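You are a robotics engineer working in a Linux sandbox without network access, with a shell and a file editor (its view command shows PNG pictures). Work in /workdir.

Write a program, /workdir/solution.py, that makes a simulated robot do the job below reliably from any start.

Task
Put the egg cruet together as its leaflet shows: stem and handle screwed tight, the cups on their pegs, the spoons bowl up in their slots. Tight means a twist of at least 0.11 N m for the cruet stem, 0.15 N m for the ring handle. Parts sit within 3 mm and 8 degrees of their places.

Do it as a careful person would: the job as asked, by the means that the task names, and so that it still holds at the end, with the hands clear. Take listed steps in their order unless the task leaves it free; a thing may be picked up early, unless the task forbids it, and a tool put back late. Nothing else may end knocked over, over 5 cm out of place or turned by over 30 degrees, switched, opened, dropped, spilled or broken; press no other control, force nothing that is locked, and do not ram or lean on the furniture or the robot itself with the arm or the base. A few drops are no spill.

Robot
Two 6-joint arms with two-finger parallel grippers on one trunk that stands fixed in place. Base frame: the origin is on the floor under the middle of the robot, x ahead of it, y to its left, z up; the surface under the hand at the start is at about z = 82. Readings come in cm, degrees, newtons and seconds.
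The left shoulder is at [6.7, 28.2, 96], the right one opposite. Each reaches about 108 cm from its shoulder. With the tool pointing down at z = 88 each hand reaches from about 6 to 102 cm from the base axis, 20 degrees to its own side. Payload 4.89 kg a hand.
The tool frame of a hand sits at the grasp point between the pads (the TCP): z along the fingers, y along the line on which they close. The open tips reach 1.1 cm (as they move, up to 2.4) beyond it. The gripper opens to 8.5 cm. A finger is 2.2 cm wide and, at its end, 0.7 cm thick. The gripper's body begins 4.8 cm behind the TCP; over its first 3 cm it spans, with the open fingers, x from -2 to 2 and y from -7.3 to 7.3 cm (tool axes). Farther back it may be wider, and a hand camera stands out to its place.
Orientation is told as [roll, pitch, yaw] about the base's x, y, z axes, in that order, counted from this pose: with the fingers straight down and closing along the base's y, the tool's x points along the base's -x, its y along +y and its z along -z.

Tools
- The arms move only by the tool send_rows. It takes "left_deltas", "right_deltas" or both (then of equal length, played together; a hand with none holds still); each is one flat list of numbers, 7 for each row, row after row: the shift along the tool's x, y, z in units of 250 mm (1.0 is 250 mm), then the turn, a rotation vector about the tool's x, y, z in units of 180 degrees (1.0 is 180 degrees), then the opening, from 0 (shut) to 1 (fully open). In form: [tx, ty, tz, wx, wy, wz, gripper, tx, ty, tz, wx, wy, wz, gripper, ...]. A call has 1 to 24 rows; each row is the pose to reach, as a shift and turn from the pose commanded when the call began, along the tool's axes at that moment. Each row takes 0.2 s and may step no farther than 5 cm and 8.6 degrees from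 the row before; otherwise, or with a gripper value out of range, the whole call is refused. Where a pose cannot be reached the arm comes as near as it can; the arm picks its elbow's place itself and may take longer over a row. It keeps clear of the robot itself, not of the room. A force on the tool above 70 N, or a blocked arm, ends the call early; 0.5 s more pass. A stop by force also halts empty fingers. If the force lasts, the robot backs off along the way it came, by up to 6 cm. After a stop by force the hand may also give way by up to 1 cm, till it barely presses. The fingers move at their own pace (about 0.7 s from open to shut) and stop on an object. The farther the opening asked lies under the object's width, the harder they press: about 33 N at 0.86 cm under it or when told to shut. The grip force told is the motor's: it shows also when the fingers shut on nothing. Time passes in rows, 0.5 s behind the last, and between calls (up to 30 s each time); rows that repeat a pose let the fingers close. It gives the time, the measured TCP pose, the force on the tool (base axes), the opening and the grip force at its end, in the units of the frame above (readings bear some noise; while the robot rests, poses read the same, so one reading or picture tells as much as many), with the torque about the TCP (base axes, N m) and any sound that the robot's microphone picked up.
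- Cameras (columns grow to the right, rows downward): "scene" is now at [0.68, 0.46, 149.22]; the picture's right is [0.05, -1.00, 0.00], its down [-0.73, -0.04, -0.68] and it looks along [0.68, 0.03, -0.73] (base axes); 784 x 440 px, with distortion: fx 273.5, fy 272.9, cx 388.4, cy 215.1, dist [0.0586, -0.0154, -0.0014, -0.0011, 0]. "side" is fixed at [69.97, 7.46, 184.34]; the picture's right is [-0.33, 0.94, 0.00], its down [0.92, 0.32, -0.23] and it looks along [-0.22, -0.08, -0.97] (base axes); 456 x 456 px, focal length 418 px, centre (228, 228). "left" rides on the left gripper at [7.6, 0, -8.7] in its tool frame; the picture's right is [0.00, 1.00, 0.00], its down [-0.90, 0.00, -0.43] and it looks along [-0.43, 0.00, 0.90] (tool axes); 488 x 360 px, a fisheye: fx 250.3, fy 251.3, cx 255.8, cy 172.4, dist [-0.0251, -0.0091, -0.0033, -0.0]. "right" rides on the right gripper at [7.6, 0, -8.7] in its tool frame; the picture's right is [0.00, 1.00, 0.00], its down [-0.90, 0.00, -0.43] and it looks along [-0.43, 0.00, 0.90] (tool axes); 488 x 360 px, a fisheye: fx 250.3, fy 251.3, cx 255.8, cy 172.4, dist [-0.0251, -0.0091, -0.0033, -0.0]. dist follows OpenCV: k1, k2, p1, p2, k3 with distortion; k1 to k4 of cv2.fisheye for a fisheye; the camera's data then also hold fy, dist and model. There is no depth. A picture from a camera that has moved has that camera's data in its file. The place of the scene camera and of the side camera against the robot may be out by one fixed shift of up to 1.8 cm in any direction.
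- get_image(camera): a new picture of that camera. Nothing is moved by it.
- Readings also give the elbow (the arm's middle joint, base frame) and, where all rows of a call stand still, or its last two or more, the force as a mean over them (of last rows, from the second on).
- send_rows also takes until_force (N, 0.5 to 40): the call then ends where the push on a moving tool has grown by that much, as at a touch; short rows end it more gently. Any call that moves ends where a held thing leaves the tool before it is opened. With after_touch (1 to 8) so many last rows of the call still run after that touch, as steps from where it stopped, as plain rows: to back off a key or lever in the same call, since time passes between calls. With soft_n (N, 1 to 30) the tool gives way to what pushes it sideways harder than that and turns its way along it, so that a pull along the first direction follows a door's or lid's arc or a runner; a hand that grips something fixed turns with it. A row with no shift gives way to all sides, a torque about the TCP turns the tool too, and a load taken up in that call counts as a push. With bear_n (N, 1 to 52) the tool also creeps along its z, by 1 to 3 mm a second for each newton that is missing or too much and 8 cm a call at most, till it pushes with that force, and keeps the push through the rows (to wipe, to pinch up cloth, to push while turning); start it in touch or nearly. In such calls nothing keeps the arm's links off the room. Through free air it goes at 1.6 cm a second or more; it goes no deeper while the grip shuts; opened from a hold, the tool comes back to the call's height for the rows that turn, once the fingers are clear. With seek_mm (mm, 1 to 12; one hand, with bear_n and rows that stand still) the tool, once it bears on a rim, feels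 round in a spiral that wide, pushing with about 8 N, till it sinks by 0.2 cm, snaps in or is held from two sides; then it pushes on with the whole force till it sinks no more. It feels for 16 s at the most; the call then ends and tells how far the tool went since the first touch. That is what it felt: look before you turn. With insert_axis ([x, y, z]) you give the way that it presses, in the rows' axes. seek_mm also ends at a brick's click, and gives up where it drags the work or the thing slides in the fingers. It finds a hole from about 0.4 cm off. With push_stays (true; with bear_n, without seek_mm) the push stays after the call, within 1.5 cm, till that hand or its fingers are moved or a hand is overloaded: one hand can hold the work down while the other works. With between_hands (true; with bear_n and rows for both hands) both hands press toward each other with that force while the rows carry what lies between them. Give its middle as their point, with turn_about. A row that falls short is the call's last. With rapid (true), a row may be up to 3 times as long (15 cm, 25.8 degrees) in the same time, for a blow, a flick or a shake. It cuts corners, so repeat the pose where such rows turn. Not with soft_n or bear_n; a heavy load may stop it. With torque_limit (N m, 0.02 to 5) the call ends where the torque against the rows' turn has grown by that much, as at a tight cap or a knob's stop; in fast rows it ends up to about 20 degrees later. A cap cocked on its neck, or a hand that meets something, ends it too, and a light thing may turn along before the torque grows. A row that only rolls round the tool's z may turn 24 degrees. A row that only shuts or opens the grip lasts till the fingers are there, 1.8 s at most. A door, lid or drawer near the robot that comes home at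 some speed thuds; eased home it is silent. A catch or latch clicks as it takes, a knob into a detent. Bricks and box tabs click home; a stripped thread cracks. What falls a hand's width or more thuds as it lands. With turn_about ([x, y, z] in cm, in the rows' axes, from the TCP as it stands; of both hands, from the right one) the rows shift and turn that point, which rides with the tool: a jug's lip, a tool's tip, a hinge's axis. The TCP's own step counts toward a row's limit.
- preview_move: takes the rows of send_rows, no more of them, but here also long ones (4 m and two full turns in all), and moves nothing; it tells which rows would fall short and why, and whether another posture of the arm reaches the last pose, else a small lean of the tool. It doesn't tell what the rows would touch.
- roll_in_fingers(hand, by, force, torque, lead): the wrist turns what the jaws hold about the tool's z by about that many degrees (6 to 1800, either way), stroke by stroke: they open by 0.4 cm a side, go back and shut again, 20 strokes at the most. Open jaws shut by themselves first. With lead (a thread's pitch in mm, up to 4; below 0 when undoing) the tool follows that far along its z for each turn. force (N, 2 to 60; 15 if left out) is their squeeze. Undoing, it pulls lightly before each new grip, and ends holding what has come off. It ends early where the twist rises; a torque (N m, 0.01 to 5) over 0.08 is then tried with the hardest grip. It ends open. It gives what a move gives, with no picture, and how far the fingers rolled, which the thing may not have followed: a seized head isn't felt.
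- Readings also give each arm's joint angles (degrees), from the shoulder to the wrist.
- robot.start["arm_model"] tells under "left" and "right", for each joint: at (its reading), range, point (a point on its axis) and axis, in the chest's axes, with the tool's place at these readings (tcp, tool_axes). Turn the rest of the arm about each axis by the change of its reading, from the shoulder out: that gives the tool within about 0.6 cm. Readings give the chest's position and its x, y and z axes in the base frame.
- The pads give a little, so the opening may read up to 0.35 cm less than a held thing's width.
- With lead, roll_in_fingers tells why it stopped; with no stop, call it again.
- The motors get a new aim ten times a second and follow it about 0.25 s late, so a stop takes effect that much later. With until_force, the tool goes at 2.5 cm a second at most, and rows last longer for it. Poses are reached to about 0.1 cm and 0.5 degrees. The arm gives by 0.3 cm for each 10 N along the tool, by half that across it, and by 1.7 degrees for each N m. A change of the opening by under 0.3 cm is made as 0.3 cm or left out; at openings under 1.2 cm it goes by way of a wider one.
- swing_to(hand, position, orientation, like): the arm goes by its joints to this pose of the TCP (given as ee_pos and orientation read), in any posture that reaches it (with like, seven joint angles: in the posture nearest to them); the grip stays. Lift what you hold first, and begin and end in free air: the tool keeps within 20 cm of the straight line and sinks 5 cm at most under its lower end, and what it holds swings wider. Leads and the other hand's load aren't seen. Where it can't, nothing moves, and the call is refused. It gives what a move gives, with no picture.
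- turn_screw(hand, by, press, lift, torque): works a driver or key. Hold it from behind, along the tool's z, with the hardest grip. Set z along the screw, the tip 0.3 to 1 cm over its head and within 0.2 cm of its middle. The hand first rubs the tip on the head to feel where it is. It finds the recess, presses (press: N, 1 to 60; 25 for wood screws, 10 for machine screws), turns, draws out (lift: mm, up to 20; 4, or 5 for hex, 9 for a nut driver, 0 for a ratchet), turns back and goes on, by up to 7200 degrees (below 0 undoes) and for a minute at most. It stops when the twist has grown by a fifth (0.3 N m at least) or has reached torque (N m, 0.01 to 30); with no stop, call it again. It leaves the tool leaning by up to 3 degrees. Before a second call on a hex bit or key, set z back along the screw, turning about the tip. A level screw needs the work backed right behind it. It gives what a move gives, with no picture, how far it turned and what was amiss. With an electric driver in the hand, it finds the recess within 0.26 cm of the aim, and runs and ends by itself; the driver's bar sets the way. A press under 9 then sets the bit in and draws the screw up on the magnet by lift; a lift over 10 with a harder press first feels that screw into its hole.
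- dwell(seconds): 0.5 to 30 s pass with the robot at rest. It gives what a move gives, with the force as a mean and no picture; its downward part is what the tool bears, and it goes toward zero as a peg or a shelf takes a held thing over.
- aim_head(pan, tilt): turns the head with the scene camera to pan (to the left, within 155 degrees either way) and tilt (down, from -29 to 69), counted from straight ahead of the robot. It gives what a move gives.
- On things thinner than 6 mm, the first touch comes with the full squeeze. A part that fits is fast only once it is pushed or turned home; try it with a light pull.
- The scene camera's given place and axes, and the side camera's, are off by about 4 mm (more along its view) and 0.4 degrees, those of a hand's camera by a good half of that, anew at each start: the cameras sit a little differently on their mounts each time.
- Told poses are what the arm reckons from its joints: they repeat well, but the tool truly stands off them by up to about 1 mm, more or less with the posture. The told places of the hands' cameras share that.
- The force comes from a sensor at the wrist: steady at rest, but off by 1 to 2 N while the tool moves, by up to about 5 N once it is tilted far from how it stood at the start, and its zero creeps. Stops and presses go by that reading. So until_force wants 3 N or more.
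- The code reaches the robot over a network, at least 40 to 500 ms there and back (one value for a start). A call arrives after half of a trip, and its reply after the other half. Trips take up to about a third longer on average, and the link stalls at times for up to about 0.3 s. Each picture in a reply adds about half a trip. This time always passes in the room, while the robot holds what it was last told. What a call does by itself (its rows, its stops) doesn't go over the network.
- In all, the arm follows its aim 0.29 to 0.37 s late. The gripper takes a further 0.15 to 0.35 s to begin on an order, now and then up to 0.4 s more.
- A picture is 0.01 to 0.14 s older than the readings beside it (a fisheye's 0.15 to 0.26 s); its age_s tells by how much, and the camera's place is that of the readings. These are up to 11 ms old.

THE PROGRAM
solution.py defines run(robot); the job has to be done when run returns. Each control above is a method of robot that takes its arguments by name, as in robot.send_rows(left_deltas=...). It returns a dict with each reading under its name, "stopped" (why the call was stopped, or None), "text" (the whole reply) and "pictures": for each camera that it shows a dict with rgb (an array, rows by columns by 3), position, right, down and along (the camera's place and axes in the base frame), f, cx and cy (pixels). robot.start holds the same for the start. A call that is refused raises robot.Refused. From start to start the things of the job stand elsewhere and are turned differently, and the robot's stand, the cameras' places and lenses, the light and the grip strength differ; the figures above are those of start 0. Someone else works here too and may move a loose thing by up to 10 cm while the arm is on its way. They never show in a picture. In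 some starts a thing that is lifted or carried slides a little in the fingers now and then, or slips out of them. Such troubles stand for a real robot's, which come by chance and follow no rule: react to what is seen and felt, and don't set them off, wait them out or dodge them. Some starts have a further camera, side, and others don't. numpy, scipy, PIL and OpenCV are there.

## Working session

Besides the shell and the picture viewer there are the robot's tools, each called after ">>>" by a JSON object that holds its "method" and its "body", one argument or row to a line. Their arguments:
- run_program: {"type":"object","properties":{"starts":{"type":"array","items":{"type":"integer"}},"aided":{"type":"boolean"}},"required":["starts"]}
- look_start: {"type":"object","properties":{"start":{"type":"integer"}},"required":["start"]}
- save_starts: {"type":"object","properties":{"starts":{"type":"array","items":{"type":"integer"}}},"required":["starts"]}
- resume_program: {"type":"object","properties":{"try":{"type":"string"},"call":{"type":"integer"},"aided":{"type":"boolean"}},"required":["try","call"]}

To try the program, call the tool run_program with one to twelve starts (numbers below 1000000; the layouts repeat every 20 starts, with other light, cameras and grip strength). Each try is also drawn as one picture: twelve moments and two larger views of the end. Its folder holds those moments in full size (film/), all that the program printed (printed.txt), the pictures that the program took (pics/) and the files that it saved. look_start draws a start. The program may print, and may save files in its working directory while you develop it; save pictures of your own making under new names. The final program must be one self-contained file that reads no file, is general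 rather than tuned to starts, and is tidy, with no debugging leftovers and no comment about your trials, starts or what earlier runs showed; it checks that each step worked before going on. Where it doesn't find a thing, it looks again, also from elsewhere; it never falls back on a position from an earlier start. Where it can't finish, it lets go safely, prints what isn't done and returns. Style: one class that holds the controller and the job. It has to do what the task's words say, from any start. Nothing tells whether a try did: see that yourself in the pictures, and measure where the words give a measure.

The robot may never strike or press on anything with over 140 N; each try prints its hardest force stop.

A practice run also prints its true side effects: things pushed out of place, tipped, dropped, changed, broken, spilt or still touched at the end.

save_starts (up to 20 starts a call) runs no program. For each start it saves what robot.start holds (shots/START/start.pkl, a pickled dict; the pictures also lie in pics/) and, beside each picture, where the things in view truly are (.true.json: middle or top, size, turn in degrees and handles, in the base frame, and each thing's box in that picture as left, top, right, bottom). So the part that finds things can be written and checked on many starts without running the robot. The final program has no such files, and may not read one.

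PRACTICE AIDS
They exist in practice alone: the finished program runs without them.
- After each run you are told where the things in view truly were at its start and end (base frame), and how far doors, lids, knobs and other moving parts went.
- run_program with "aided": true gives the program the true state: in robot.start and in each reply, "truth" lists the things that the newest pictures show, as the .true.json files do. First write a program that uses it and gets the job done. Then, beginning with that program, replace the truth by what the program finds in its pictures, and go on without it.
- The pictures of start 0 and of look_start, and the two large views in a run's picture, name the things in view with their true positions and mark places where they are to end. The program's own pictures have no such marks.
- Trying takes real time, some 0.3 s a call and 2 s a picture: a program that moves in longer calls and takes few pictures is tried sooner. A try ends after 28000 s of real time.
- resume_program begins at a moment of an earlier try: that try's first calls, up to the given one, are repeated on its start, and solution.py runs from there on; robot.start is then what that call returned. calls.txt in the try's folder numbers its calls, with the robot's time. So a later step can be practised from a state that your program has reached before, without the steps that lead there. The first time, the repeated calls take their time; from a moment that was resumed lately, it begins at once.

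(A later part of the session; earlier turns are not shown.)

```bash
cd /workdir/dev; cat p1_head.py p2_geom.py p3_shape.py
```

```text
"""Puts the egg cruet together: stem, cups, spoon plate, collar, ring handle, spoons.

Lengths are in cm and angles in degrees. Parts are found by fitting their outlines to the pictures of the hand
cameras; a pose is a pair (point, rotation matrix).
"""
from types import SimpleNamespace as Record

import cv2
import numpy as np
from scipy.optimize import least_squares
from scipy.spatial import cKDTree
from scipy.spatial.transform import Rotation

HANDS = ("left", "right")
X, Y, Z = np.eye(3)
DOWN = np.diag([-1.0, 1.0, -1.0])
FULL_WIDTH = 8.5
TABLE = 82.0
SILVER, GILT = 0, 1
SIDE = {"left": 1, "right": -1}
SHOULDER = {hand: np.array([6.0, 42.0 * SIDE[hand], 96.0]) for hand in HANDS}
CAMERA, GAZE = np.array([7.6, 0.0, -8.7]), np.array([-0.43, 0.0, 0.903])
CLOSE = 19.0  # the camera's distance for a close look
RAKE = 4.5  # how far a part is drawn out of a corner
# Where a spoon's tip is tried across its slot; the camera sees the tip's near face, hence the bias toward it.
SLOT_TRIES = 0.12 + np.array([0, 0.08, -0.08, 0, 0.16, -0.16, 0.04, -0.04, 0.24, -0.24, 0.12, -0.12, 0.33, -0.33])

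# Straight edges of the open gripper as its own camera sees them (tool frame, from - to); the other finger mirrors them.
GRIPPER_EDGES = (
    (-1.164, 4.275, 1.186, -1.167, 4.275, -1.838), (0.794, 4.237, 1.137, -0.530, 4.222, 1.136),
    (0.977, 4.882, 1.077, 0.963, 4.319, 1.069), (0.650, 5.727, -1.973, 0.692, 5.692, -0.344),
    (1.550, 3.155, -4.605, 1.606, 2.284, -5.635), (1.680, 3.061, -6.653, 1.657, 4.053, -5.502),
    (-1.262, 6.259, -3.843, -1.341, 6.015, -6.160), (1.104, 7.199, -7.062, 1.148, 7.544, -4.091),
    (0.999, 1.419, -4.776, 0.989, 0.936, -4.769), (0.972, 0.715, -4.783, 0.988, 0.206, -4.930),
    (0.610, 6.646, -3.097, 0.713, 6.111, -2.993))


# ---------------------------------------------------------------- geometry

def unit(v):
    v = np.asarray(v, float)
    return v / (np.linalg.norm(v, axis=-1, keepdims=True) + 1e-12)


def turn(axis, degrees):
    return Rotation.from_rotvec(unit(axis) * np.radians(degrees)).as_matrix()


def pointing(yaw, lean=0.0):
    """The tool pointing down, its fingers leaning ahead by this much."""
    return turn(Z, yaw) @ turn(Y, -lean) @ DOWN


def heading(yaw):
    return np.array([np.cos(np.radians(yaw)), np.sin(np.radians(yaw)), 0.0])


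def bearing(v):
    return np.degrees(np.arctan2(v[1], v[0]))


def wrap(angle, period=360.0):
    return (angle + period / 2) % period - period / 2


def angle_between(a, b):
    return np.degrees(np.arccos(np.clip(unit(a) @ unit(b), -1, 1)))


def aligning(a, b):
    """The smallest rotation that takes direction a to direction b."""
    return turn(np.cross(a, b), angle_between(a, b))


def flat(v):
    return np.array([v[0], v[1], 0.0])


def at_height(v, z):
    return np.array([v[0], v[1], z])


def apart(a, b):
    return float(np.hypot(a[0] - b[0], a[1] - b[1]))


def compose(a, b):
    return a[0] + a[1] @ b[0], a[1] @ b[1]


def inverse(pose):
    return -pose[0] @ pose[1], pose[1].T


def place(pose, points):
    return pose[0] + points @ pose[1].T


def raised(pose, by):
    return pose[0] + by * Z, pose[1]


def backed(pose, by):
    return pose[0] - by * pose[1][:, 2], pose[1]


# ---------------------------------------------------------------- the arms' build

def tip_reach(width):
    """How far the finger tips stand beyond the TCP at this opening."""
    return np.sqrt(5.75 ** 2 - (width / 2 - 0.57) ** 2) - 3.3


def posture(hand, pose):
    """How the arm stands at this tool pose: its reach to spare, pan, roll, and the places of its wrist's joints."""
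    point, axes = pose
    wrist = point - 24.2 * axes[:, 2] - SHOULDER[hand]
    pan = bearing(wrist) + SIDE[hand] * np.degrees(np.arcsin(13.4 / max(np.hypot(*wrist[:2]), 13.4)))
    across = heading(pan + 90)
    link = unit(np.cross(axes[:, 2], across))
    joints = np.array([wrist, wrist - 10.0 * link, wrist - 10.0 * link - across * (wrist @ across)])
    return Record(spare=81.7 - np.linalg.norm(joints[2]), pan=pan, joints=joints + SHOULDER[hand],
                  roll=bearing([-link @ axes[:, 0], -link @ axes[:, 1]]))


def within_reach(hand, pose):
    """The pose, drawn level toward the shoulder where it lies at the end of the arm's reach or beyond."""
    return pose[0] + unit(flat(SHOULDER[hand] - pose[0])) * 1.3 * max(0.0, 1.5 - posture(hand, pose).spare), pose[1]


def lean_and_yaw(hand, pose):
    """The tool's lean as a rotation vector, and its yaw counted so that it follows the wrist's roll."""
    lean = aligning(-Z, pose[1][:, 2])
    pan = posture(hand, pose).pan
    return Rotation.from_matrix(lean).as_rotvec(), pan + wrap(bearing(-lean.T @ pose[1][:, 0]) - pan)


def between(hand, start, end, step, swivel):
    """The poses of a straight move, in steps of at most this length and angle."""
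    (lean0, yaw0), (lean1, yaw1) = lean_and_yaw(hand, start), lean_and_yaw(hand, end)
    turning = np.hypot(np.degrees(np.linalg.norm(lean1 - lean0)), yaw1 - yaw0)
    count = max(1, int(np.ceil(max(np.linalg.norm(end[0] - start[0]) / step, turning / swivel))))
    return [(start[0] + (end[0] - start[0]) * s,
             Rotation.from_rotvec(lean0 + (lean1 - lean0) * s).as_matrix() @ pointing(yaw0 + (yaw1 - yaw0) * s))
            for s in np.arange(1, count + 1) / count]


def gripper_gap(points, width):
    """How near points in the tool's frame come to the gripper at this opening."""
    pad, tip = width / 2, tip_reach(max(width - 1.5, 1.0))
    boxes = np.array([(-1.1, 1.1, pad, pad + 0.9, tip - 1.2, tip), (-1.1, 1.1, pad, pad + 1.15, tip - 2.4, tip - 1.2),
                      (-1.1, 1.1, pad, pad + 1.5, tip - 4.1, tip - 2.4), (-1.85, 1.85, 0.7, pad + 1.4, -8.3, tip - 4.1),
                      (-1.35, 1.35, pad, pad + 3.4, -8.5, tip - 4.0), (-1.35, 1.35, pad, pad / 2 + 5.0, -9.0, tip - 6.0),
                      (-1.35, 1.35, pad, pad / 3 + 6.1, -9.3, tip - 7.6), (-1.8, 1.8, 0, 2.6, -8.5, -4.8),
                      (-3.75, 3.75, 0, 2.0, -20, -7.8), (-2.0, 2.0, 0, 3.75, -20, -7.8), (-3.1, 3.1, 0, 3.1, -20, -7.8),
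                      (0, 10.0, 0, 1.3, -11.3, -8.1)])
    points = np.c_[points[:, 0], np.abs(points[:, 1]), points[:, 2]][:, None]
    return np.linalg.norm(np.clip(points, boxes[:, ::2], boxes[:, 1::2]) - points, axis=2).min(initial=9.0)


# ---------------------------------------------------------------- pictures

def project(view, points):
    """Pixels of points, for a fisheye or a plain lens."""
    x, y, z = np.moveaxis((points - view.position) @ view.axes, -1, 0)
    k = view.dist
    if view.fisheye:
        r = np.hypot(x, y) + 1e-9
        t = np.arctan2(r, z)
        t2 = t * t
        s = t * (1 + t2 * (k[0] + t2 * (k[1] + t2 * (k[2] + t2 * k[3])))) / r
        u, v = x * s, y * s
    else:
        z = np.maximum(z, 1e-3)
        x, y = np.clip(x / z, -2, 2), np.clip(y / z, -2, 2)
        r2 = x * x + y * y
        s = 1 + r2 * (k[0] + r2 * (k[1] + r2 * k[4]))
        u = x * s + 2 * k[2] * x * y + k[3] * (r2 + 2 * x * x)
        v = y * s + k[2] * (r2 + 2 * y * y) + 2 * k[3] * x * y
    return np.stack([u, v], -1) * view.focal + view.centre


def project_edges(view, points, tangents):
    """Pixels of edge points, and the edges' unit normals in the picture."""
    pixels = project(view, points)
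    along = unit(project(view, points + 0.01 * tangents) - pixels)
    return pixels, np.stack([-along[..., 1], along[..., 0]], -1)


def sample(image, pixels):
    """The image at a two-dimensional array of pixels; zero outside it."""
    return cv2.remap(image, pixels.astype(np.float32), None, cv2.INTER_LINEAR)


def edge_field(rgb, blur=0.7, floor=1.5):
    """Edge strength against the local contrast, as a vector at twice the gradient's angle."""
    image = cv2.GaussianBlur(rgb.astype(np.float32), (0, 0), blur)
    gx = cv2.Scharr(image, cv2.CV_32F, 1, 0, scale=1 / 32)
    gy = cv2.Scharr(image, cv2.CV_32F, 0, 1, scale=1 / 32)
    xx, xy, yy = (gx * gx).mean(2), (gx * gy).mean(2), (gy * gy).mean(2)
    energy = xx + yy + 1e-9
    gain = 1 / (np.sqrt(energy) * (np.sqrt(cv2.GaussianBlur(energy, (0, 0), 3.0)) + floor))
    return np.dstack([(xx - yy) * gain, 2 * xy * gain])


def response(field, normals):
    """How strongly samples of an edge field show edges with these normals."""
    nx, ny = normals[..., 0], normals[..., 1]
    return field[..., 0] * (nx * nx - ny * ny) + field[..., 1] * 2 * nx * ny


def metal_tints(rgb):
    """How much each pixel stands out from the wood as a silver glint, and as gilt."""
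    image = cv2.GaussianBlur(rgb.astype(np.float32), (0, 0), 0.8) + 10
    warmth, light = np.log(image[..., 0] / image[..., 2]), image[..., 1]
    wood = (warmth > 0.3) & (light > 50)
    wood_warmth, wood_light = (np.median(np.r_[a[wood], usual]) for a, usual in ((warmth, 0.5), (light, 150)))
    silver = np.clip((0.75 - warmth / wood_warmth) / 0.4, 0, 1) * np.clip((light / wood_light - 0.5) / 0.4, 0, 1)
    glints = cv2.morphologyEx(silver.astype(np.float32), cv2.MORPH_TOPHAT, np.ones((25, 25)))
    return np.dstack([glints, np.clip((warmth - wood_warmth - 0.3) / 0.3, 0, 1)]).astype(np.float32)


def make_view(picture):
    axes = np.array([picture["right"], picture["down"], picture["along"]], float).T
    return Record(rgb=picture["rgb"], position=np.array(picture["position"], float),
                  axes=Rotation.from_matrix(axes).as_matrix(), fisheye=picture.get("model") == "fisheye",
                  focal=np.array([picture["f"], picture.get("fy", picture["f"])]),
                  centre=np.array([picture["cx"], picture["cy"]]), dist=np.array(picture.get("dist", np.zeros(5))),
                  valid=np.ones(picture["rgb"].shape[:2], np.float32), field=edge_field(picture["rgb"]),
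                  tints=metal_tints(picture["rgb"]))


def moved(view, position, axes):
    return Record(**{**vars(view), "position": position, "axes": axes})


def masked(view, valid):
    """The view with only this part of its picture left."""
    return Record(**{**vars(view), "valid": view.valid * valid, "field": view.field * valid[..., None],
                     "tints": view.tints * valid[..., None]})


def calibrate_mount(view):
    """Where a hand camera truly sits, from the open gripper's outline in its picture.

    The view is given in the tool's frame. Returns the view at its true place and the share of the outline that fits.
    """
    points, tangents, sides = [], [], []
    for edge in np.reshape(GRIPPER_EDGES, (-1, 2, 3)):
        for side in (1, -1):
            a, b = edge * [1, side, 1]
            count = int(np.clip(np.linalg.norm(b - a) * 6, 4, 12))
            points += list(np.linspace(a, b, count))
            tangents += [b - a] * count
            sides += [side] * count
    points, tangents, sides = np.array(points), np.array(tangents), np.array(sides)[:, None]
    grey = cv2.GaussianBlur(view.rgb.astype(np.float32).mean(2), (0, 0), 0.8)
    rows = np.arange(len(points))[:, None]

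    def mounted(x):
        return moved(view, view.position + x[:3], view.axes @ Rotation.from_rotvec(x[3:6], degrees=True).as_matrix())

    def outline(x):
        pixels, normals = project_edges(mounted(x), points, tangents)
        return pixels + normals * sides * (x[6] - 1.0), normals * sides

    def misfit(x, seen):
        pixels, normals = outline(x)
        return ((seen - pixels) * normals).sum(1)

    x = np.zeros(7)
    for span, spread in ((24, 6.0), (12, 3.0), (6, 1.5), (3, 0.5), (2, 0.3)):
        pixels, normals = outline(x)
        steps = np.arange(-span - 2, span + 2.01, 0.25)
        inner, before, after = (sample(grey, pixels[:, None] + normals[:, None] * (steps + d)[:, None])
                                for d in (-2.5, -0.75, 0.75))
        rise = after - before
        near = np.clip((rise / (inner + 15)).argmax(1)[:, None] + np.arange(-2, 7), 0, len(steps) - 1)
        peak = near[rows, rise[rows, near].argmax(1)[:, None]]
        near = np.clip(peak + np.arange(-5, 6), 0, len(steps) - 1)
        weight = np.maximum(rise[rows, near] - 0.6 * rise[rows, peak], 0) + 1e-9
        seen = pixels + normals * ((weight * steps[near]).sum(1) / weight.sum(1))[:, None]
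        good = rise[rows, peak][:, 0] > 12
        x = least_squares(lambda x: np.r_[misfit(x, seen)[good], x * spread], x, f_scale=spread,
                          loss="soft_l1" if spread > 1 else "cauchy").x
    return mounted(x), float(np.mean(good & (np.abs(misfit(x, seen)) < 0.6)))


def gripper_boxes(width):
    """The gripper at this opening as convex bodies, each given by its corners in the tool's frame."""
    pad, tip = width / 2, tip_reach(width)
    knuckle = tip - 4.7
    shapes = [(1.1, [(pad, tip), (pad + 0.7, tip), (pad + 1.5, tip - 3.8), (pad, tip - 3.8)]),
              (1.85, [(pad + 0.1, knuckle + 0.6), (pad + 1.4, knuckle + 0.6), (2.0, -8.3), (0.7, -7.3)]),
              (1.35, [(pad + 1.0, knuckle + 0.7), (pad + 3.3, knuckle + 0.5), (pad + 3.4, knuckle - 1.0),
                      (pad / 3 + 5.6, -8.5), (3.0, -8.5)])]
    bodies = [np.array([(x, side * y, z) for x in (-half, half) for y, z in corners])
              for half, corners in shapes for side in (1, -1)]
    return bodies + [np.array([(x, y, z) for x in (-1.8, 1.8) for y in (-2.6, 2.6) for z in (-4.8, -8.5)])]


def open_area(view, width):
    """The part of a hand camera's picture (the view in the tool's frame) that shows the room."""
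    hidden = np.zeros(view.rgb.shape[:2], np.uint8)
    for corners in gripper_boxes(width):
        edges = np.linspace(corners[:, None], corners[None], 5).reshape(-1, 3)
        cv2.fillConvexPoly(hidden, cv2.convexHull(np.round(project(view, edges)).astype(np.int32)), 1)
    v, u = np.indices(hidden.shape)
    hidden[np.hypot(u - view.centre[0], v - view.centre[1]) > 0.97 * view.focal[0]] = 1
    return 1.0 - cv2.dilate(hidden, np.ones((5, 5))).astype(np.float32)


# ---------------------------------------------------------------- shapes and their outlines

def circle(radius, count):
    a = np.linspace(0, 2 * np.pi, count, endpoint=False)
    return radius * np.c_[np.cos(a), np.sin(a), 0 * a], np.c_[-np.sin(a), np.cos(a), 0 * a]


def joined(corners):
    corners = np.array(corners, float)
    return list(zip(corners[:-1], corners[1:]))


def strokes(lines, step):
    """Points and tangents along straight lines, each given by its two ends."""
    points, tangents = [], []
    for a, b in np.array(lines, float):
        count = max(1, int(round(np.linalg.norm(b - a) / step)))
        points += [a + (b - a) * (i + 0.5) / count for i in range(count)]
        tangents += [unit(b - a)] * count
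    return np.array(points), np.array(tangents)


def lathe(profile, rims=(), at=(0, 0, 0), axes=np.eye(3), step=0.15, grain=0.025):
    """A turned body. Its profile (radius, height) runs from below, round the outside, to the top.

    Rims are the numbers of the profile's corners that show as edges from any side. The axes may also stretch it.
    """
    profile = np.array(profile, float)
    low = profile[:, 1].min()
    solid = np.zeros((int(np.ptp(profile[:, 1]) / grain) + 2, int(profile[:, 0].max() / grain) + 2), np.uint8)
    cv2.fillPoly(solid, [np.round((profile - [0, low]) / grain).astype(np.int32)], 1)
    solid = cv2.erode(np.pad(solid, 1), np.ones((3, 3)))[1:-1, 1:-1]
    slopes = unit(np.diff(profile, axis=0))
    hoops = []
    for i, (radius, height) in enumerate(profile[1:-1], 1):
        before, after = slopes[i - 1], slopes[i]
        if i in rims or before[0] * after[1] > before[1] * after[0]:
            out, tangents = circle(1.0, int(np.clip(2 * np.pi * radius / step, 12, 120)))
            faces = [(out * dz - Z * dr) * (i not in rims) for dr, dz in (before, after)]
            hoops.append(np.stack([out * radius + Z * height, tangents, *faces]))
    points, tangents = strokes(joined(np.insert(profile, 1, 0, axis=1)), step)
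    rising = np.abs(tangents[:, 2]) > 0.1
    skin = np.vstack([circle(radius, int(16 * radius) + 1)[0] + Z * height
                      for radius, height in [*profile, *strokes(joined(profile), 0.5)[0]]])
    return Record(at=np.array(at, float), axes=axes, inward=np.linalg.inv(axes.T), solid=solid, low=low, grain=grain,
                  hoops=np.hstack(hoops), flank=(points[rising], tangents[rising]), skin=at + skin @ axes.T)


def shape(bodies, lines=(), metal=SILVER, patch=None, grazing=21):
    """A part's look, from turned bodies and sharp straight edges.

    Its skin is a cloud of points on it; its patch are the points that have the colour of its metal. Edges do not count
    where they run within the grazing angle of the line of sight.
    """
    lines = strokes(lines, 0.12) if len(lines) else None
    skin = np.vstack([body.skin for body in bodies])
    skin = skin[np.unique(np.round(skin / 0.3), axis=0, return_index=True)[1]]
    return Record(bodies=bodies, lines=lines, skin=skin, metal=metal, patch=skin if patch is None else patch, grazing=grazing)


def outline(look, eye):
    """Points and tangents of the edges that an eye at this place in the part's frame sees."""
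    found = [look.lines] if look.lines else []
    for body in look.bodies:
        sight = (eye - body.at) @ body.inward
        points, tangents, before, after = body.hoops
        edge = ((sight - points) * before).sum(1) * ((sight - points) * after).sum(1) <= 0
        edges = [(points[edge], tangents[edge])]
        points, slopes = body.flank
        cos = (points[:, 0] + slopes[:, 0] / slopes[:, 2] * (sight[2] - points[:, 2])) / (np.hypot(*sight[:2]) + 1e-9)
        points, slopes, cos = (a[np.abs(cos) < 0.8] for a in (points, slopes, cos))
        for side in (1, -1):
            a = np.radians(bearing(sight)) + side * np.arccos(cos)
            out = np.c_[np.cos(a), np.sin(a), 0 * a]
            edges.append((out * points[:, :1] + Z * points[:, 2:], out * slopes[:, :1] + Z * slopes[:, 2:]))
        found += [(body.at + points @ body.axes.T, unit(tangents @ body.axes.T)) for points, tangents in edges]
    points, tangents = (np.vstack(a) for a in zip(*found))
    rays = unit(eye - points)
    probes = points[:, None] + rays[:, None] * np.geomspace(0.08, 9.0, 40)[:, None]
    seen = np.abs((rays * tangents).sum(1)) < np.cos(np.radians(look.grazing))
    for body in look.bodies:
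        q = (probes - body.at) @ body.inward
        cell = np.stack([np.maximum(np.hypot(q[..., 0], q[..., 1]), 2 * body.grain), q[..., 2] - body.low], -1)
        seen &= ~sample(body.solid, cell / body.grain).any(1)
    return points[seen], tangents[seen]


def shift(direction, reach):
    """A freedom for fit: a shift of up to this far."""
    return np.r_[unit(direction) * reach, 0, 0, 0]


def swing(axis, degrees, about=(0, 0, 0)):
    """A freedom for fit: a turn of up to this much, about a point given from the pose's own."""
    w = unit(axis) * np.radians(degrees)
    return np.r_[-np.cross(w, about), w]


def match(views, part, pose):
    """How well each view shows the part's outline at this pose, and the share of the outline that it could show.

    The outline is judged by its weaker directions, so that a straight edge of something else counts for little.
    """
    scores, shares = [], []
    for view in views:
        points, tangents = outline(part, (view.position - pose[0]) @ pose[1])
        pixels, normals = project_edges(view, place(pose, points), tangents @ pose[1].T)
        seen = sample(view.valid, pixels[None])[0]
        strength = np.clip(response(sample(view.field, pixels[None])[0], normals), -0.2, 1.2)
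        direction = (np.arctan2(normals[:, 1], normals[:, 0]) % np.pi * 4 / np.pi).astype(int) % 4
        means = np.bincount(direction, strength, 4) / (np.bincount(direction, seen, 4) + 2)
        scores.append(np.sort(means)[:3].mean())
        shares.append(seen.mean())
    return np.array(scores), np.array(shares)


def sheen(views, part, pose):
    """How much of the part's place has the colour of its metal."""
    pixels = [project(view, place(pose, part.patch))[None] for view in views]
    return (sum(sample(view.tints, at)[..., part.metal].sum() for view, at in zip(views, pixels))
            / (sum(sample(view.valid, at).sum() for view, at in zip(views, pixels)) + 0.2 * len(part.patch)))


def verdict(views, part, pose):
    scores, shares = match(views, part, pose)
    return float(scores @ shares / max(shares.sum(), 0.4 * len(views)))


def fit(views, part, pose, freedoms, scales=(1.0, 0.3, 0.1)):
    """The pose within these freedoms at which the part's outline best meets the views' edges, and its score."""
    point, axes = pose
    freedoms = np.array(freedoms)
    dice = np.random.default_rng(0)
    for scale in scales:
        pixels, normals, slopes = [], [], []
        for view in views:
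            points, tangents = outline(part, (view.position - point) @ axes)
            arms = points @ axes.T
            pixel, normal = project_edges(view, point + arms, tangents @ axes.T)
            steps = freedoms[:, None, :3] + np.cross(freedoms[:, None, 3:], arms)
            pixels.append(pixel)
            normals.append(normal)
            slopes.append(((project(view, point + arms + 0.01 * steps) - pixel) * normal).sum(-1) * 100 * scale)
        slopes = np.hstack(slopes)
        span = np.clip(np.abs(slopes).sum(0).max(), 2.0, 45.0)
        offsets = np.linspace(-span, span, 2 * int(min(4 * span, 50)) + 1)
        table = np.vstack([response(sample(view.field, pixel[:, None] + normal[:, None] * offsets[:, None]), normal[:, None])
                           for view, pixel, normal in zip(views, pixels, normals)])
        table = np.maximum(table, -0.2).astype(np.float32)
        rows = np.arange(len(table), dtype=np.float32)
        best, spread = np.zeros(len(freedoms)), np.full(len(freedoms), 0.6)
        for count in (150 * len(freedoms), 120, 80, 60, 60):
            trials = np.clip(best + spread * dice.standard_normal((count, len(freedoms))), -1, 1)
            trials[0] = best
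            columns = (trials @ slopes + span) / (offsets[1] - offsets[0])
            worth = sample(table, np.stack([columns, np.broadcast_to(rows, columns.shape)], -1)).sum(1)
            elite = trials[np.argsort(-worth)[:8]]
            best, spread = elite[0], np.maximum(np.sqrt(((elite - elite[0]) ** 2).mean(0)), 0.3 * spread)
        step = best * scale @ freedoms
        point, axes = point + step[:3], Rotation.from_rotvec(step[3:]).as_matrix() @ axes
    return (point, axes), verdict(views, part, (point, axes))


def plan_maps(views, middle, half, grain=0.15):
    """Returns a function that gives, for a height, the views' edges laid on that level plane and averaged."""
    xs, ys = (middle[i] + np.arange(-half[i], half[i], grain) for i in (0, 1))
    cache = {}

    def level(z):
        if z not in cache:
            grid = np.stack(np.broadcast_arrays(xs[None], ys[:, None], z), -1)
            total, weights = 0.0, 0.3
            for view in views:
                pixels = project(view, grid)
                weight = cv2.erode(sample(view.valid, pixels), np.ones((3, 3))) * unit(view.position - grid)[..., 2] ** 2
                layers = np.dstack([edge_field(sample(view.rgb, pixels), 0.8, 2.0), sample(view.tints, pixels)])
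                total = total + layers * weight[..., None]
                weights = weights + weight
            cache[z] = cv2.split(cv2.GaussianBlur((total / weights[..., None]).astype(np.float32), (0, 0), 0.7))
        return cache[z]

    return Record(level=level, xs=xs, ys=ys, grain=grain, barred=np.zeros((len(ys), len(xs)), bool))


def search(maps, part, rests, count, gap, colour=0.0):
    """The likeliest poses of a part, among these ways to rest (height, rotation), at least a gap apart.

    Its metal's colour counts this much beside its edges.
    """
    def gathered(layer, points, weights):
        cells = np.round(points[:, :2] / maps.grain).astype(int)
        size = np.abs(cells).max()
        kernel = np.zeros((2 * size + 1,) * 2, np.float32)
        np.add.at(kernel, (cells[:, 1] + size, cells[:, 0] + size), weights)
        return cv2.filter2D(layer, -1, kernel, borderType=cv2.BORDER_CONSTANT)

    best = np.full((len(maps.ys), len(maps.xs)), -9.0, np.float32)
    which, centres = np.zeros(best.shape, int), []
    for index, (z, axes) in enumerate(rests):
        centres.append(flat(axes @ part.skin.mean(0)))
        points, tangents = (a @ axes.T for a in outline(part, (40 * Z + 0.01 * X) @ axes))
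        points = points - centres[-1]
        points, tangents = points[np.abs(tangents[:, 2]) < 0.5], unit(tangents[np.abs(tangents[:, 2]) < 0.5, :2])
        levels = np.round((points[:, 2] + z) / 0.6) * 0.6
        lengthwise = np.abs(tangents @ unit(axes[:2, 0])) > 0.7
        totals = np.zeros((2, *best.shape), np.float32)
        for total, group in zip(totals, (lengthwise, ~lengthwise)):
            for height in np.unique(levels[group]):
                here = group & (levels == height)
                tx, ty = tangents[here].T
                for channel, weights in enumerate((ty * ty - tx * tx, -2 * tx * ty)):
                    total += gathered(maps.level(round(height, 1))[channel], points[here], weights / (group.sum() + 3))
        total = 0.8 * totals.min(0) + 0.2 * totals.max(0)
        patch = part.patch @ axes.T - centres[-1]
        levels = np.round((patch[:, 2] + z) / 0.6) * 0.6
        for height in np.unique(levels) if colour else ():
            total += gathered(maps.level(round(height, 1))[2 + part.metal], patch[levels == height], colour / len(patch))
        which[total > best] = index
        best = np.maximum(best, total)
    best[maps.barred] = -9.0
    poses = []
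    for _ in range(count):
        j, i = np.unravel_index(best.argmax(), best.shape)
        z, axes = rests[which[j, i]]
        poses.append(([maps.xs[i], maps.ys[j], z] - centres[which[j, i]], axes))
        cv2.circle(best, (int(i), int(j)), int(gap / maps.grain), -9.0, -1)
    return poses
```

```bash
cd /workdir/dev; cat p4_parts.py p5_arm.py
```

```text
# ---------------------------------------------------------------- the parts

BOARD_HEIGHT, BASE_HEIGHT, RACK_HEIGHT, PEG_CIRCLE, SLOT_CIRCLE = 0.95, 1.4, 1.6, 6.8, 3.8

BASE_DISC = shape([lathe([(0, -0.05), (9.0, 0), (0, 0)], [1])])
BASE_PINS = shape([lathe([(0, 0), (2.0, 0), (1.0, 1.2), (0.3, 1.2), (0.3, 2.3), (0, 2.3)], [1, 2, 4])]
                  + [lathe([(0, 0), (0.4, 0), (0.4, 1.0), (0, 1.0)], [1, 2], PEG_CIRCLE * heading(yaw))
                     for yaw in range(0, 360, 60)])
BASE = shape(BASE_DISC.bodies + BASE_PINS.bodies)


def pinch(height, bite, width, opening, spins=range(0, 360, 15)):
    """A way to grip a part: at this height on its axis, the finger tips this far beyond, the hand at these spins."""
    return Record(height=height, bite=bite, width=width, opening=opening, spins=spins)


def kind(name, look, pinches, seat, entry, count=1, period=0, tilts=(0, 90), guard=0.12, pegged=False, twist=0.0):
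    """A kind of part; its frame has the origin at its foot and z along its axis.

    Its seat lies this high over the base's top, and it slides onto it by entry. It looks the same after a turn by period
    (0: round), comes to rest at these tilts, and the finger tips stay guard above its foot. Pegged parts wait sunk into
    a holder; a twist (N m) is what it is screwed to.
    """
    return Record(name=name, look=look, pinches=pinches, seat=seat, entry=entry, count=count, period=period, tilts=tilts,
                  guard=guard, pegged=pegged, twist=twist, middle=Z * look.skin[:, 2].max() / 2)


STEM = kind("stem", shape([lathe(
    [(0, 0), (1.0, 0), (1.0, 0.7), (0.7, 1.3), (0.7, 3.0), (1.05, 3.5), (1.05, 6.2), (0.75, 6.7), (1.05, 7.25), (1.05, 7.5),
     (0.275, 7.5), (0.275, 11.5), (0, 11.5)], [9, 11])]),
    [pinch(5.4, 0.7, 2.08, 3.7)], seat=1.5, entry=0.8, pegged=True, twist=0.27)
CUP = kind("cup", shape([lathe(
    [(0, 0), (1.55, 0), (1.55, 0.1), (0.7, 0.5), (0.7, 1.4), (1.1, 1.55), (1.6, 2.1), (1.95, 2.9), (2.06, 3.7), (2.06, 5.2),
     (1.94, 5.2), (1.94, 3.7), (1.8, 2.9), (1.4, 2.2), (0, 1.8)], [9, 10], step=0.2)]),
    [pinch(4.0, 1.8, 4.1, 5.6)], seat=0.0, entry=1.0, count=6, tilts=(0, 83, 50, 180), guard=1.15)
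PLATE = kind("plate", shape(
    [lathe([(0, 0), (4.78, 0), (4.78, 0.35), (1.2, 0.35), (1.2, 1.6), (0.33, 1.6), (0.33, 0)], [2, 3, 4, 5], step=0.25)],
    [line for yaw in range(0, 360, 60) for line in joined(
        [turn(Z, yaw) @ [SLOT_CIRCLE + 0.2 * a, 0.45 * b, 0.35] for a, b in ((1, 1), (-1, 1), (-1, -1), (1, -1), (1, 1))])]),
    [pinch(1.2, 0.7, 2.37, 3.9)], seat=8.7, entry=4.0, period=60, tilts=(0, 15), guard=0.5)
COLLAR = kind("collar", shape([lathe(
    [(0.4, 0), (0.83, 0), (1.03, 0.18), (1.03, 1.22), (0.83, 1.4), (0.4, 1.4), (0.4, 0)], [5], step=0.1)], metal=GILT),
    [pinch(0.8, 0.6, 2.04, 3.5)], seat=10.3, entry=2.4, guard=0.2)
HANDLE = kind("handle", shape([
    lathe([(0, 0), (0.9, 0), (0.9, 1.25), (0.6, 1.9), (0, 1.9)], [1], step=0.08),
    lathe([(1.61 + 0.35 * np.cos(a), 0.35 * np.sin(a)) for a in np.radians(range(0, 391, 30))], at=(0, 0, 3.78), axes=turn(X, 90), step=0.2)]),
    [pinch(4.8, 1.7, 0.74, 2.6, (0, 180)), pinch(3.8, 1.1, 3.88, 5.5, (90, 270))],
    seat=12.1, entry=0.6, period=180, tilts=(0, 97), pegged=True, twist=0.21)
SPOON = kind("spoon", shape([
    lathe([(np.sin(a), -1.54 * np.cos(a)) for a in np.linspace(0, np.pi, 25)], at=(0, 0.22, 8.51), axes=np.diag([1, 0.2, 1]), step=0.1),
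    lathe([(0, 0), (0.13, 0.04), (0.24, 0.16), (0.31, 0.34), (0.34, 0.55), (0.34, 6.64), (0.69, 6.64), (0.69, 7.04), (0, 7.04)],
          axes=np.diag([1, 0.34, 1]), step=0.12)],
    metal=GILT, patch=np.array([(x, 0.2, z) for x in (-0.45, 0, 0.45) for z in (7.9, 8.5, 9.1)]), grazing=11),
    [pinch(8.45, 1.15, 1.97, 2.8, (90, 270))], seat=2.5, entry=6.55, count=6, period=180, pegged=True)
STEPS = (STEM, CUP, PLATE, COLLAR, HANDLE, SPOON)


def middle(kind, pose):
    return place(pose, kind.middle)


def standing(pose):
    return pose[1][2, 2] > 0.97


def tipped(yaw, tilt):
    return turn(Z, yaw) @ turn(X, tilt)


def resting(kind, spot, axes):
    """The pose of a part that rests with its middle over a spot of a level surface."""
    return spot - flat(axes @ kind.middle) - Z * (kind.look.skin @ axes[2]).min(), axes


def locate_base(views, look, near):
    """The base's pose near this one, turned from it by half a peg's pitch at most; None if the views do not show it."""
    if len(views) < 2:
        return None
    disc = search(plan_maps(views, near[0], (15, 15)), BASE_DISC, [(near[0][2], np.eye(3))], 1, 6)[0]
    point = fit(views, BASE_DISC, disc, [shift(X, 0.5), shift(Y, 0.5), shift(Z, 0.5)])[0][0]
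    found = [fit(views, look, (point, near[1] @ turn(Z, yaw)), [swing(Z, 5)], (1,)) for yaw in range(-25, 30, 10)]
    found += [fit(views, look, near, [shift(X, 0.5), shift(Y, 0.5), swing(Z, 5)], (1.0, 0.3))]
    pose, score = fit(views, look, max(found, key=lambda candidate: candidate[1])[0],
                      [shift(X, 0.2), shift(Y, 0.2), shift(Z, 0.3), swing(Z, 2)])
    return (at_height(pose[0], TABLE + BASE_HEIGHT), pose[1]) if score > 0.3 else None


def refine(views, kind, pose, reach, scales=(1.0, 0.3, 0.1)):
    """Fits a part to views, within about this far of a pose. Returns the pose and its score."""
    freedoms = [shift(X, reach), shift(Y, reach), shift(Z, min(reach, 0.15))]
    about, angle = pose[1] @ kind.middle, min(20.0, np.degrees(reach / kind.middle[2]))
    if abs(pose[1][2, 2]) > 0.99:
        return fit(views, kind.look, pose, freedoms + [swing(Z, 15 * reach)] * bool(kind.period), scales)
    freedoms += [swing(Z, angle, about)]
    pose = fit(views, kind.look, pose, freedoms, scales[:2])[0]
    freedoms += [swing(np.cross(Z, pose[1][:, 2]), angle, about)] + [swing(pose[1][:, 2], 40 * reach)] * bool(kind.period)
    return fit(views, kind.look, pose, freedoms, scales[1:])


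def settle(views, kind, pose):
    """The best fit of a lying part near a pose, from starts that are turned, shifted and rolled."""
    point, (yaw, tilt) = middle(kind, pose), (bearing(pose[1][:, 2]) + 90, angle_between(pose[1][:, 2], Z))
    starts = [(yaw + off, tilt, 0, ahead) for off in (-25, 0, 25, 180) for ahead in (-1.2, 0, 1.2)]
    starts += [(yaw, 90, roll, 0) for roll in (-40, -28, -16, 16, 28, 40) if kind.period]
    poses = [pose]
    for yaw, tilt, roll, ahead in starts:
        axes = tipped(yaw, tilt) @ turn(Z, roll)
        poses.append(refine(views, kind, (point + ahead * flat(axes[:, 2]) - axes @ kind.middle, axes), 0.7, (1.0, 0.3))[0])
    return refine(views, kind, max(poses, key=lambda pose: likeness(views, kind, pose)), 0.4)[0]


def without(views, clouds):
    """The views with these things, given as points on them, left out."""
    left = []
    for view in views:
        valid = np.ones_like(view.valid)
        for cloud in clouds:
            ahead = cloud[(cloud - view.position) @ view.axes[:, 2] > 1.0]
            if len(ahead):
                cv2.fillConvexPoly(valid, cv2.convexHull(np.round(project(view, ahead)).astype(np.int32)), 0)
        left.append(masked(view, cv2.erode(valid, np.ones((3, 3)))))
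    return left


def colour_weight(kind, tilt):
    """How much a part's colour counts beside its edges: gilt is rare here, and lying parts show weak edges."""
    return 0.5 if kind.look.metal == GILT or tilt > 20 else 0.0


def likeness(views, kind, pose):
    colour = colour_weight(kind, angle_between(pose[1][:, 2], Z))
    return verdict(views, kind.look, pose) + colour * min(sheen(views, kind.look, pose), 0.4)


def candidates(views, maps, kind, tilt, heights, count):
    """Likely poses of a part that rests at this tilt and one of these heights."""
    if tilt % 180:
        yaws = np.linspace(0, 360, int(max(24, 9 * kind.middle[2])), endpoint=False)
    else:
        yaws = np.linspace(0, kind.period, 12 if kind.period else 1, endpoint=False)
    found = []
    for height in heights:
        rests = [resting(kind, Z * (TABLE + height), tipped(yaw, tilt)) for yaw in yaws]
        for pose in search(maps, kind.look, [(point[2], axes) for point, axes in rests], count,
                           1.0 if tilt else 2.0, colour_weight(kind, tilt)):
            found.append(refine(views, kind, pose, 0.5, (1.0, 0.3))[0])
    found.sort(key=lambda pose: -likeness(views, kind, pose))
    settled = []
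    for pose in found if tilt % 180 else ():
        if len(settled) < 3 and all(apart(middle(kind, pose), middle(kind, other)) > 1.0 for other in settled):
            settled.append(settle(views, kind, pose))
    return settled + found


def rack_round(first, last):
    """Points on the rack whose outermost spoons hang here: its rail, its two posts and the two pegs in front of it."""
    length = apart(first, last)
    xs = np.linspace(-3.1, length + 3.1, 66)
    points = [(x, y, z) for x in xs for y in np.linspace(-1.5, 1.5, 8)
              for z in (np.arange(-0.4, 6.7, 0.5) if x in xs[[0, 3, -4, -1]] else (6.2, 6.6))]
    pegs = [circle(0.25, 5)[0] + (length / 2 + x, 9.5, z) for x in (0.5, 11.0) for z in (-0.4, 0.15)]
    return place((first, turn(Z, bearing(last - first))), np.vstack([points, *pegs]))


# ---------------------------------------------------------------- holding parts

def hold_of(kind, pose, grasp):
    """The tool's pose in the frame of a part that rests at this pose.

    Where the finger tips would strike what it rests on, the part is taken nearer to the pads' lowest corner.
    """
    up, pinch = pose[1][2], grasp.pinch
    spin = grasp.spin if standing(pose) else grasp.spin + wrap(bearing(up) - grasp.spin, 180)
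    axes = pointing(spin, grasp.lean)
    sideways, _, deep = np.abs(up @ axes) + 1e-6
    spare = pinch.height * up[2] - (kind.look.skin @ up).min() - kind.guard
    margin = min(1.1, max(spare / 2, spare - pinch.bite * deep) / sideways)
    bite = min(pinch.bite, (spare - margin * sideways) / deep)
    contact = np.array([np.sign(up @ axes[:, 0]) * (margin - 1.1), 0, tip_reach(pinch.width) - bite])
    return Z * pinch.height - axes @ contact, axes


def grasps(kind, pose, steepest):
    """The ways to take a part with the fingers closing level and the tool leaning by at most this much."""
    found = []
    for pinch in kind.pinches:
        for spin in pinch.spins:
            if standing(pose) or abs(wrap(bearing(pose[1][2]) - spin, 180)) < (40 if kind.period else 7.6):
                for lean in range(-180, 180, 10):
                    grasp = Record(pinch=pinch, spin=spin, lean=lean)
                    grasp.hold = hold_of(kind, pose, grasp)
                    grasp.slant = angle_between(pose[1] @ grasp.hold[1][:, 2], -Z)
                    found += [grasp] * bool(grasp.slant <= steepest)
    return sorted(found, key=lambda grasp: grasp.slant)


def stand_off(kind, hold):
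    """How far the tool has to go back from this hold till the finger tips are well clear of the part."""
    return 3.9 - place(inverse(hold), kind.look.skin)[:, 2].min()


def lowest_tip(pose, width):
    return place(pose, np.array([(x, 0, tip_reach(width)) for x in (-1.1, 1.1)]))[:, 2].min()


class Setback(Exception):
    """A step did not go as planned; the job can go on after a new look."""


class Cruet:
    def __init__(self, robot):
        self.robot = robot
        self.state = dict(robot.start)
        self.opening = dict.fromkeys(HANDS, FULL_WIDTH)
        self.aim = {hand: self.pose(hand) for hand in HANDS}
        self.told, self.mount, self.base = {}, {}, {}
        self.busy = None
        self.bench = None
        self.fixtures = {}
        self.parts = []
        self.held = None
        self.lost = []
        self.tried = []

    # ------------------------------------------------------------ moving

    def call(self, control, **arguments):
        try:
            reply = getattr(self.robot, control)(**arguments)
        except self.robot.Refused as refusal:
            raise Setback(f"{control} was refused: {refusal}") from refusal
        self.state.update(reply)
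        return reply

    def reading(self, hand, name):
        return np.array(self.state[f"{hand}_{name}"], float)

    def pose(self, hand):
        turned = Rotation.from_euler("xyz", self.reading(hand, "orientation"), degrees=True)
        return self.reading(hand, "ee_pos"), turned.as_matrix() @ DOWN

    def play(self, hand, poses, **options):
        """Sends poses as rows and keeps track of the pose commanded. Tells whether one of the given stops ended them."""
        point, axes = self.aim[hand]
        rows = [[*((p - point) @ axes / 25), *(Rotation.from_matrix(axes.T @ a).as_rotvec() / np.pi),
                 self.opening[hand] / FULL_WIDTH] for p, a in poses]
        stopped = self.call("send_rows", **{hand + "_deltas": np.ravel(rows).tolist()}, **options)["stopped"]
        aim, reached = poses[-1], self.pose(hand)
        if "bear_n" in options or "on the row's line" in (stopped or ""):
            way = axes[:, 2] if "bear_n" in options else unit(aim[0] - [(point,), *poses][-2][0])
            aim = aim[0] + way * ((reached[0] - aim[0]) @ way), aim[1]
        astray = np.linalg.norm(reached[0] - aim[0]) > 0.8 or not np.allclose(reached[1], aim[1], atol=0.06)
        self.aim[hand] = reached if astray or (stopped and "on the row's line" not in stopped) else aim
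        if stopped and (not options or "left the tool" in stopped):
            raise Setback(stopped)
        return bool(stopped)

    def move(self, hand, *goals, step=4.5, swivel=7.5, **options):
        """Goes straight from goal to goal. Tells whether one of the given stops ended the move."""
        poses = [self.aim[hand]]
        for goal in goals:
            poses += between(hand, poses[-1], goal, step, swivel) + [goal] * (not options)
        return any(self.play(hand, poses[first:first + 24], **options) for first in range(1, len(poses), 24))

    def steer(self, hand, goal, tip, within):
        """Brings a point that rides with the tool right over its place. The joints stick, so each correction is a hop."""
        point, axes = goal
        hop = 0.8 * Z + 0.4 * heading(posture(hand, goal).pan + 90)
        self.move(hand, goal, step=1.0)
        for _ in range(3):
            error = flat(place(goal, tip) - place(self.pose(hand), tip))
            if np.linalg.norm(error) < within:
                return
            point = point + 0.8 * error
            self.play(hand, [(point + hop, axes)] * 2 + [(point + 0.4 * Z, axes)] + [(point, axes)] * 2)

    def grip(self, hand, width):
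        self.opening[hand] = width
        self.play(hand, [self.aim[hand]])
        return float(self.reading(hand, "gripper_width"))

    def room(self, without=None):
        """All that stands in the way, as points."""
        clouds = [place(part.pose, part.kind.look.skin) for part in self.parts if part is not without]
        return cKDTree(np.vstack([self.fence(), *self.fixtures.values(), *clouds]))

    def fence(self):
        """The bounds of the work place: the bench is taken behind the parts and beyond the board."""
        if self.bench is None:
            return np.zeros((1, 3))
        known = np.vstack([np.zeros((1, 3))] + [place(compose(inverse(self.bench), part.pose), part.kind.look.skin)
                                                for part in self.parts])
        wall = []
        for y in np.arange(-60.0, 60.0):
            x = max(9.5, known[np.abs(known[:, 1] - y) < 7, 0].max(initial=0) + 0.6)
            wall += [(x + (0.5 * z if z > 9 else 0), y, z) for z in range(30)]
        return place(self.bench, np.array(wall + [(x, y, 5) for x in range(-16, 10) for y in range(45, 60)]))

    def clearance(self, room, hand, pose, width, load=None):
        """How near the hand, its wrist and its load (points in the tool's frame) come to anything."""
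        arm = posture(hand, pose)
        if not (0.7 < arm.spare < 64 and abs(arm.roll) < 168 and -58 < arm.pan * SIDE[hand] < 80 and arm.joints[1, 0] > 14):
            return -1.0
        near = room.data[room.query_ball_point(backed(pose, 8)[0], 14)]
        gaps = [gripper_gap(place(inverse(pose), near), width), room.query(arm.joints)[0].min() - 7.0,
                arm.joints[:, 2].min() - 8.0 - TABLE, place(pose, CAMERA)[2] - 4.0 - TABLE]
        if load is not None:
            load = place(pose, load)
            gaps += [room.query(load, distance_upper_bound=3.0)[0].min(), load[:, 2].min() - TABLE - 0.9]
        return min(gaps)

    def ways(self, hand, start, goal):
        """Ways between two poses, as their corners: straight, over things or round their front."""
        yield [start, goal]
        for out, into in ((0, 0), (7, 0), (0, 7), (7, 7)):
            ends = backed(start, out), backed(goal, into)
            for rise in (0, 2.5, 5, 8, 12, 17, 23):
                height = max(point[2] for point, _ in ends) + rise
                tops = [within_reach(hand, (at_height(point, height), axes)) for point, axes in ends]
                yield [start, ends[0], *tops, ends[1], goal]
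                if self.bench is not None:
                    ahead = self.bench[1][:, 0]
                    front = [(point - ahead * max((point - self.bench[0]) @ ahead + 19, 0), axes) for point, axes in tops]
                    yield [start, ends[0], tops[0], *front, tops[1], ends[1], goal]

    def route(self, hand, goal, room, width, load=None):
        """The corners of a short and clear way to a goal, or None."""
        start = self.aim[hand]
        least = min(1.0, *(self.clearance(room, hand, pose, width, load) - 0.1 for pose in (start, goal)))
        best, best_cost, gaps = None, np.inf, {}
        for way in self.ways(hand, start, goal):
            legs = [(a, b) for a, b in zip(way, way[1:])
                    if np.linalg.norm(a[0] - b[0]) > 0.2 or not np.allclose(a[1], b[1], atol=0.01)] or [(start, goal)]
            cost = sum(np.linalg.norm(a[0] - b[0]) + 3 for a, b in legs)
            for pose in (pose for a, b in legs for pose in between(hand, a, b, 1.5, 8.0)):
                if cost >= best_cost:
                    break
                key = np.round(np.r_[pose[0], 30 * pose[1].ravel()], 1).tobytes()
                if key not in gaps:
                    gaps[key] = self.clearance(room, hand, pose, width, load)
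                gap = gaps[key]
                cost += 8 * max(0.0, 2.0 - gap) + 150 * max(0.0, least - gap) if gap >= min(least, 0.25) else np.inf
            if cost < best_cost:
                best, best_cost = [b for a, b in legs], cost
        return best

    def travel(self, hand, goal, opening=None, held=None, hold=None):
        """Goes to a goal by a clear way, with the fingers going to this opening or with a part in this hold."""
        if self.busy != hand:
            other = HANDS[1 - HANDS.index(hand)]
            self.busy = other
            self.park(other)
            self.busy = hand
        width = max(float(self.reading(hand, "gripper_width")), opening or 0.0)
        load = place(inverse(hold), held.kind.look.skin[::3]) if held else None
        way = self.route(hand, goal, self.room(held), width, load)
        if way is None:
            raise Setback(f"no clear way for the {hand} hand")
        self.opening[hand] = opening or self.opening[hand]
        self.move(hand, *way)
        if np.linalg.norm(self.pose(hand)[0] - goal[0]) > 1.0:
            raise Setback(f"the {hand} hand fell short")

    def park(self, hand):
        self.travel(hand, (SHOULDER[hand] + [36, 18 * SIDE[hand], 16], pointing(0)))

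    # ------------------------------------------------------------ looking

    def look(self, hand):
        """A picture of a hand's camera, at the camera's true place, with the gripper left out."""
        view = make_view(self.call("get_image", camera=hand)["pictures"][hand])
        point, axes = self.pose(hand)
        told = self.told.setdefault(hand, compose(inverse((point, axes)), (view.position, view.axes)))
        tool = point, view.axes @ told[1].T
        if hand not in self.mount or self.mount[hand].share < 0.7:
            self.calibrate(hand, moved(view, *told))
        mount = self.mount[hand]
        view = moved(view, *compose(tool, (mount.position, mount.axes)))
        return masked(view, open_area(mount, float(self.reading(hand, "gripper_width"))))

    def calibrate(self, hand, view):
        if self.reading(hand, "gripper_width") > FULL_WIDTH - 0.1:
            mount, mount.share = calibrate_mount(view)
            if hand not in self.mount or mount.share > self.mount[hand].share:
                self.mount[hand] = mount

    def observe(self, hand, spot, distance, yaws, opening=FULL_WIDTH):
        """Pictures of a spot from about this far, from those of these sides that the hand can get to."""
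        room, views = self.room(), []
        for yaw in yaws:
            for lean, extra in ((0, 0), (0, 4), (12, 0), (12, 4), (0, 8), (25, 4), (12, 9), (25, 10), (35, 8)):
                axes = pointing(yaw, lean)
                pose = spot - axes @ (CAMERA + (distance + extra) * GAZE), axes
                if posture(hand, pose).spare > 1.5 and self.clearance(room, hand, pose, opening) > 2.0:
                    self.travel(hand, pose, opening)
                    views.append(self.look(hand))
                    break
        return views

    def find_base(self):
        """Finds the base with the head's camera, then measures it with each hand."""
        pan, tilt = self.state["head pan, tilt"]
        for aside in (0, 20, -20, 45, -45):
            if aside:
                self.call("aim_head", pan=pan + aside, tilt=tilt)
            scene = make_view(self.call("get_image", camera="scene")["pictures"]["scene"])
            maps = plan_maps([scene], (68, 0), (42, 65), 0.3)
            found = [fit([scene], BASE_DISC, pose, [shift(X, 0.6), shift(Y, 0.6)], (1.0, 0.3))
                     for pose in search(maps, BASE_DISC, [(TABLE + BASE_HEIGHT, np.eye(3))], 3, 6)]
            (point, _), score = max(found, key=lambda candidate: candidate[1])
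            if score > 0.3 and all(self.measure_base(hand, point) for hand in ("right", "left")):
                return
        raise Setback("the base is not to be seen")

    def measure_base(self, hand, near):
        self.observe(hand, at_height(near - 22 * X, TABLE), 30, [0])
        pose = locate_base(self.observe(hand, near, 26, [-60, 0, 60]), BASE, (near, np.eye(3)))
        if pose:
            self.base[hand] = pose
            self.fixtures["base"] = place(pose, BASE.skin)
            self.bench = at_height(pose[0], TABLE), turn(Z, wrap(bearing(pose[1][:, 0]) - 30, 60))
        return bool(pose)
```

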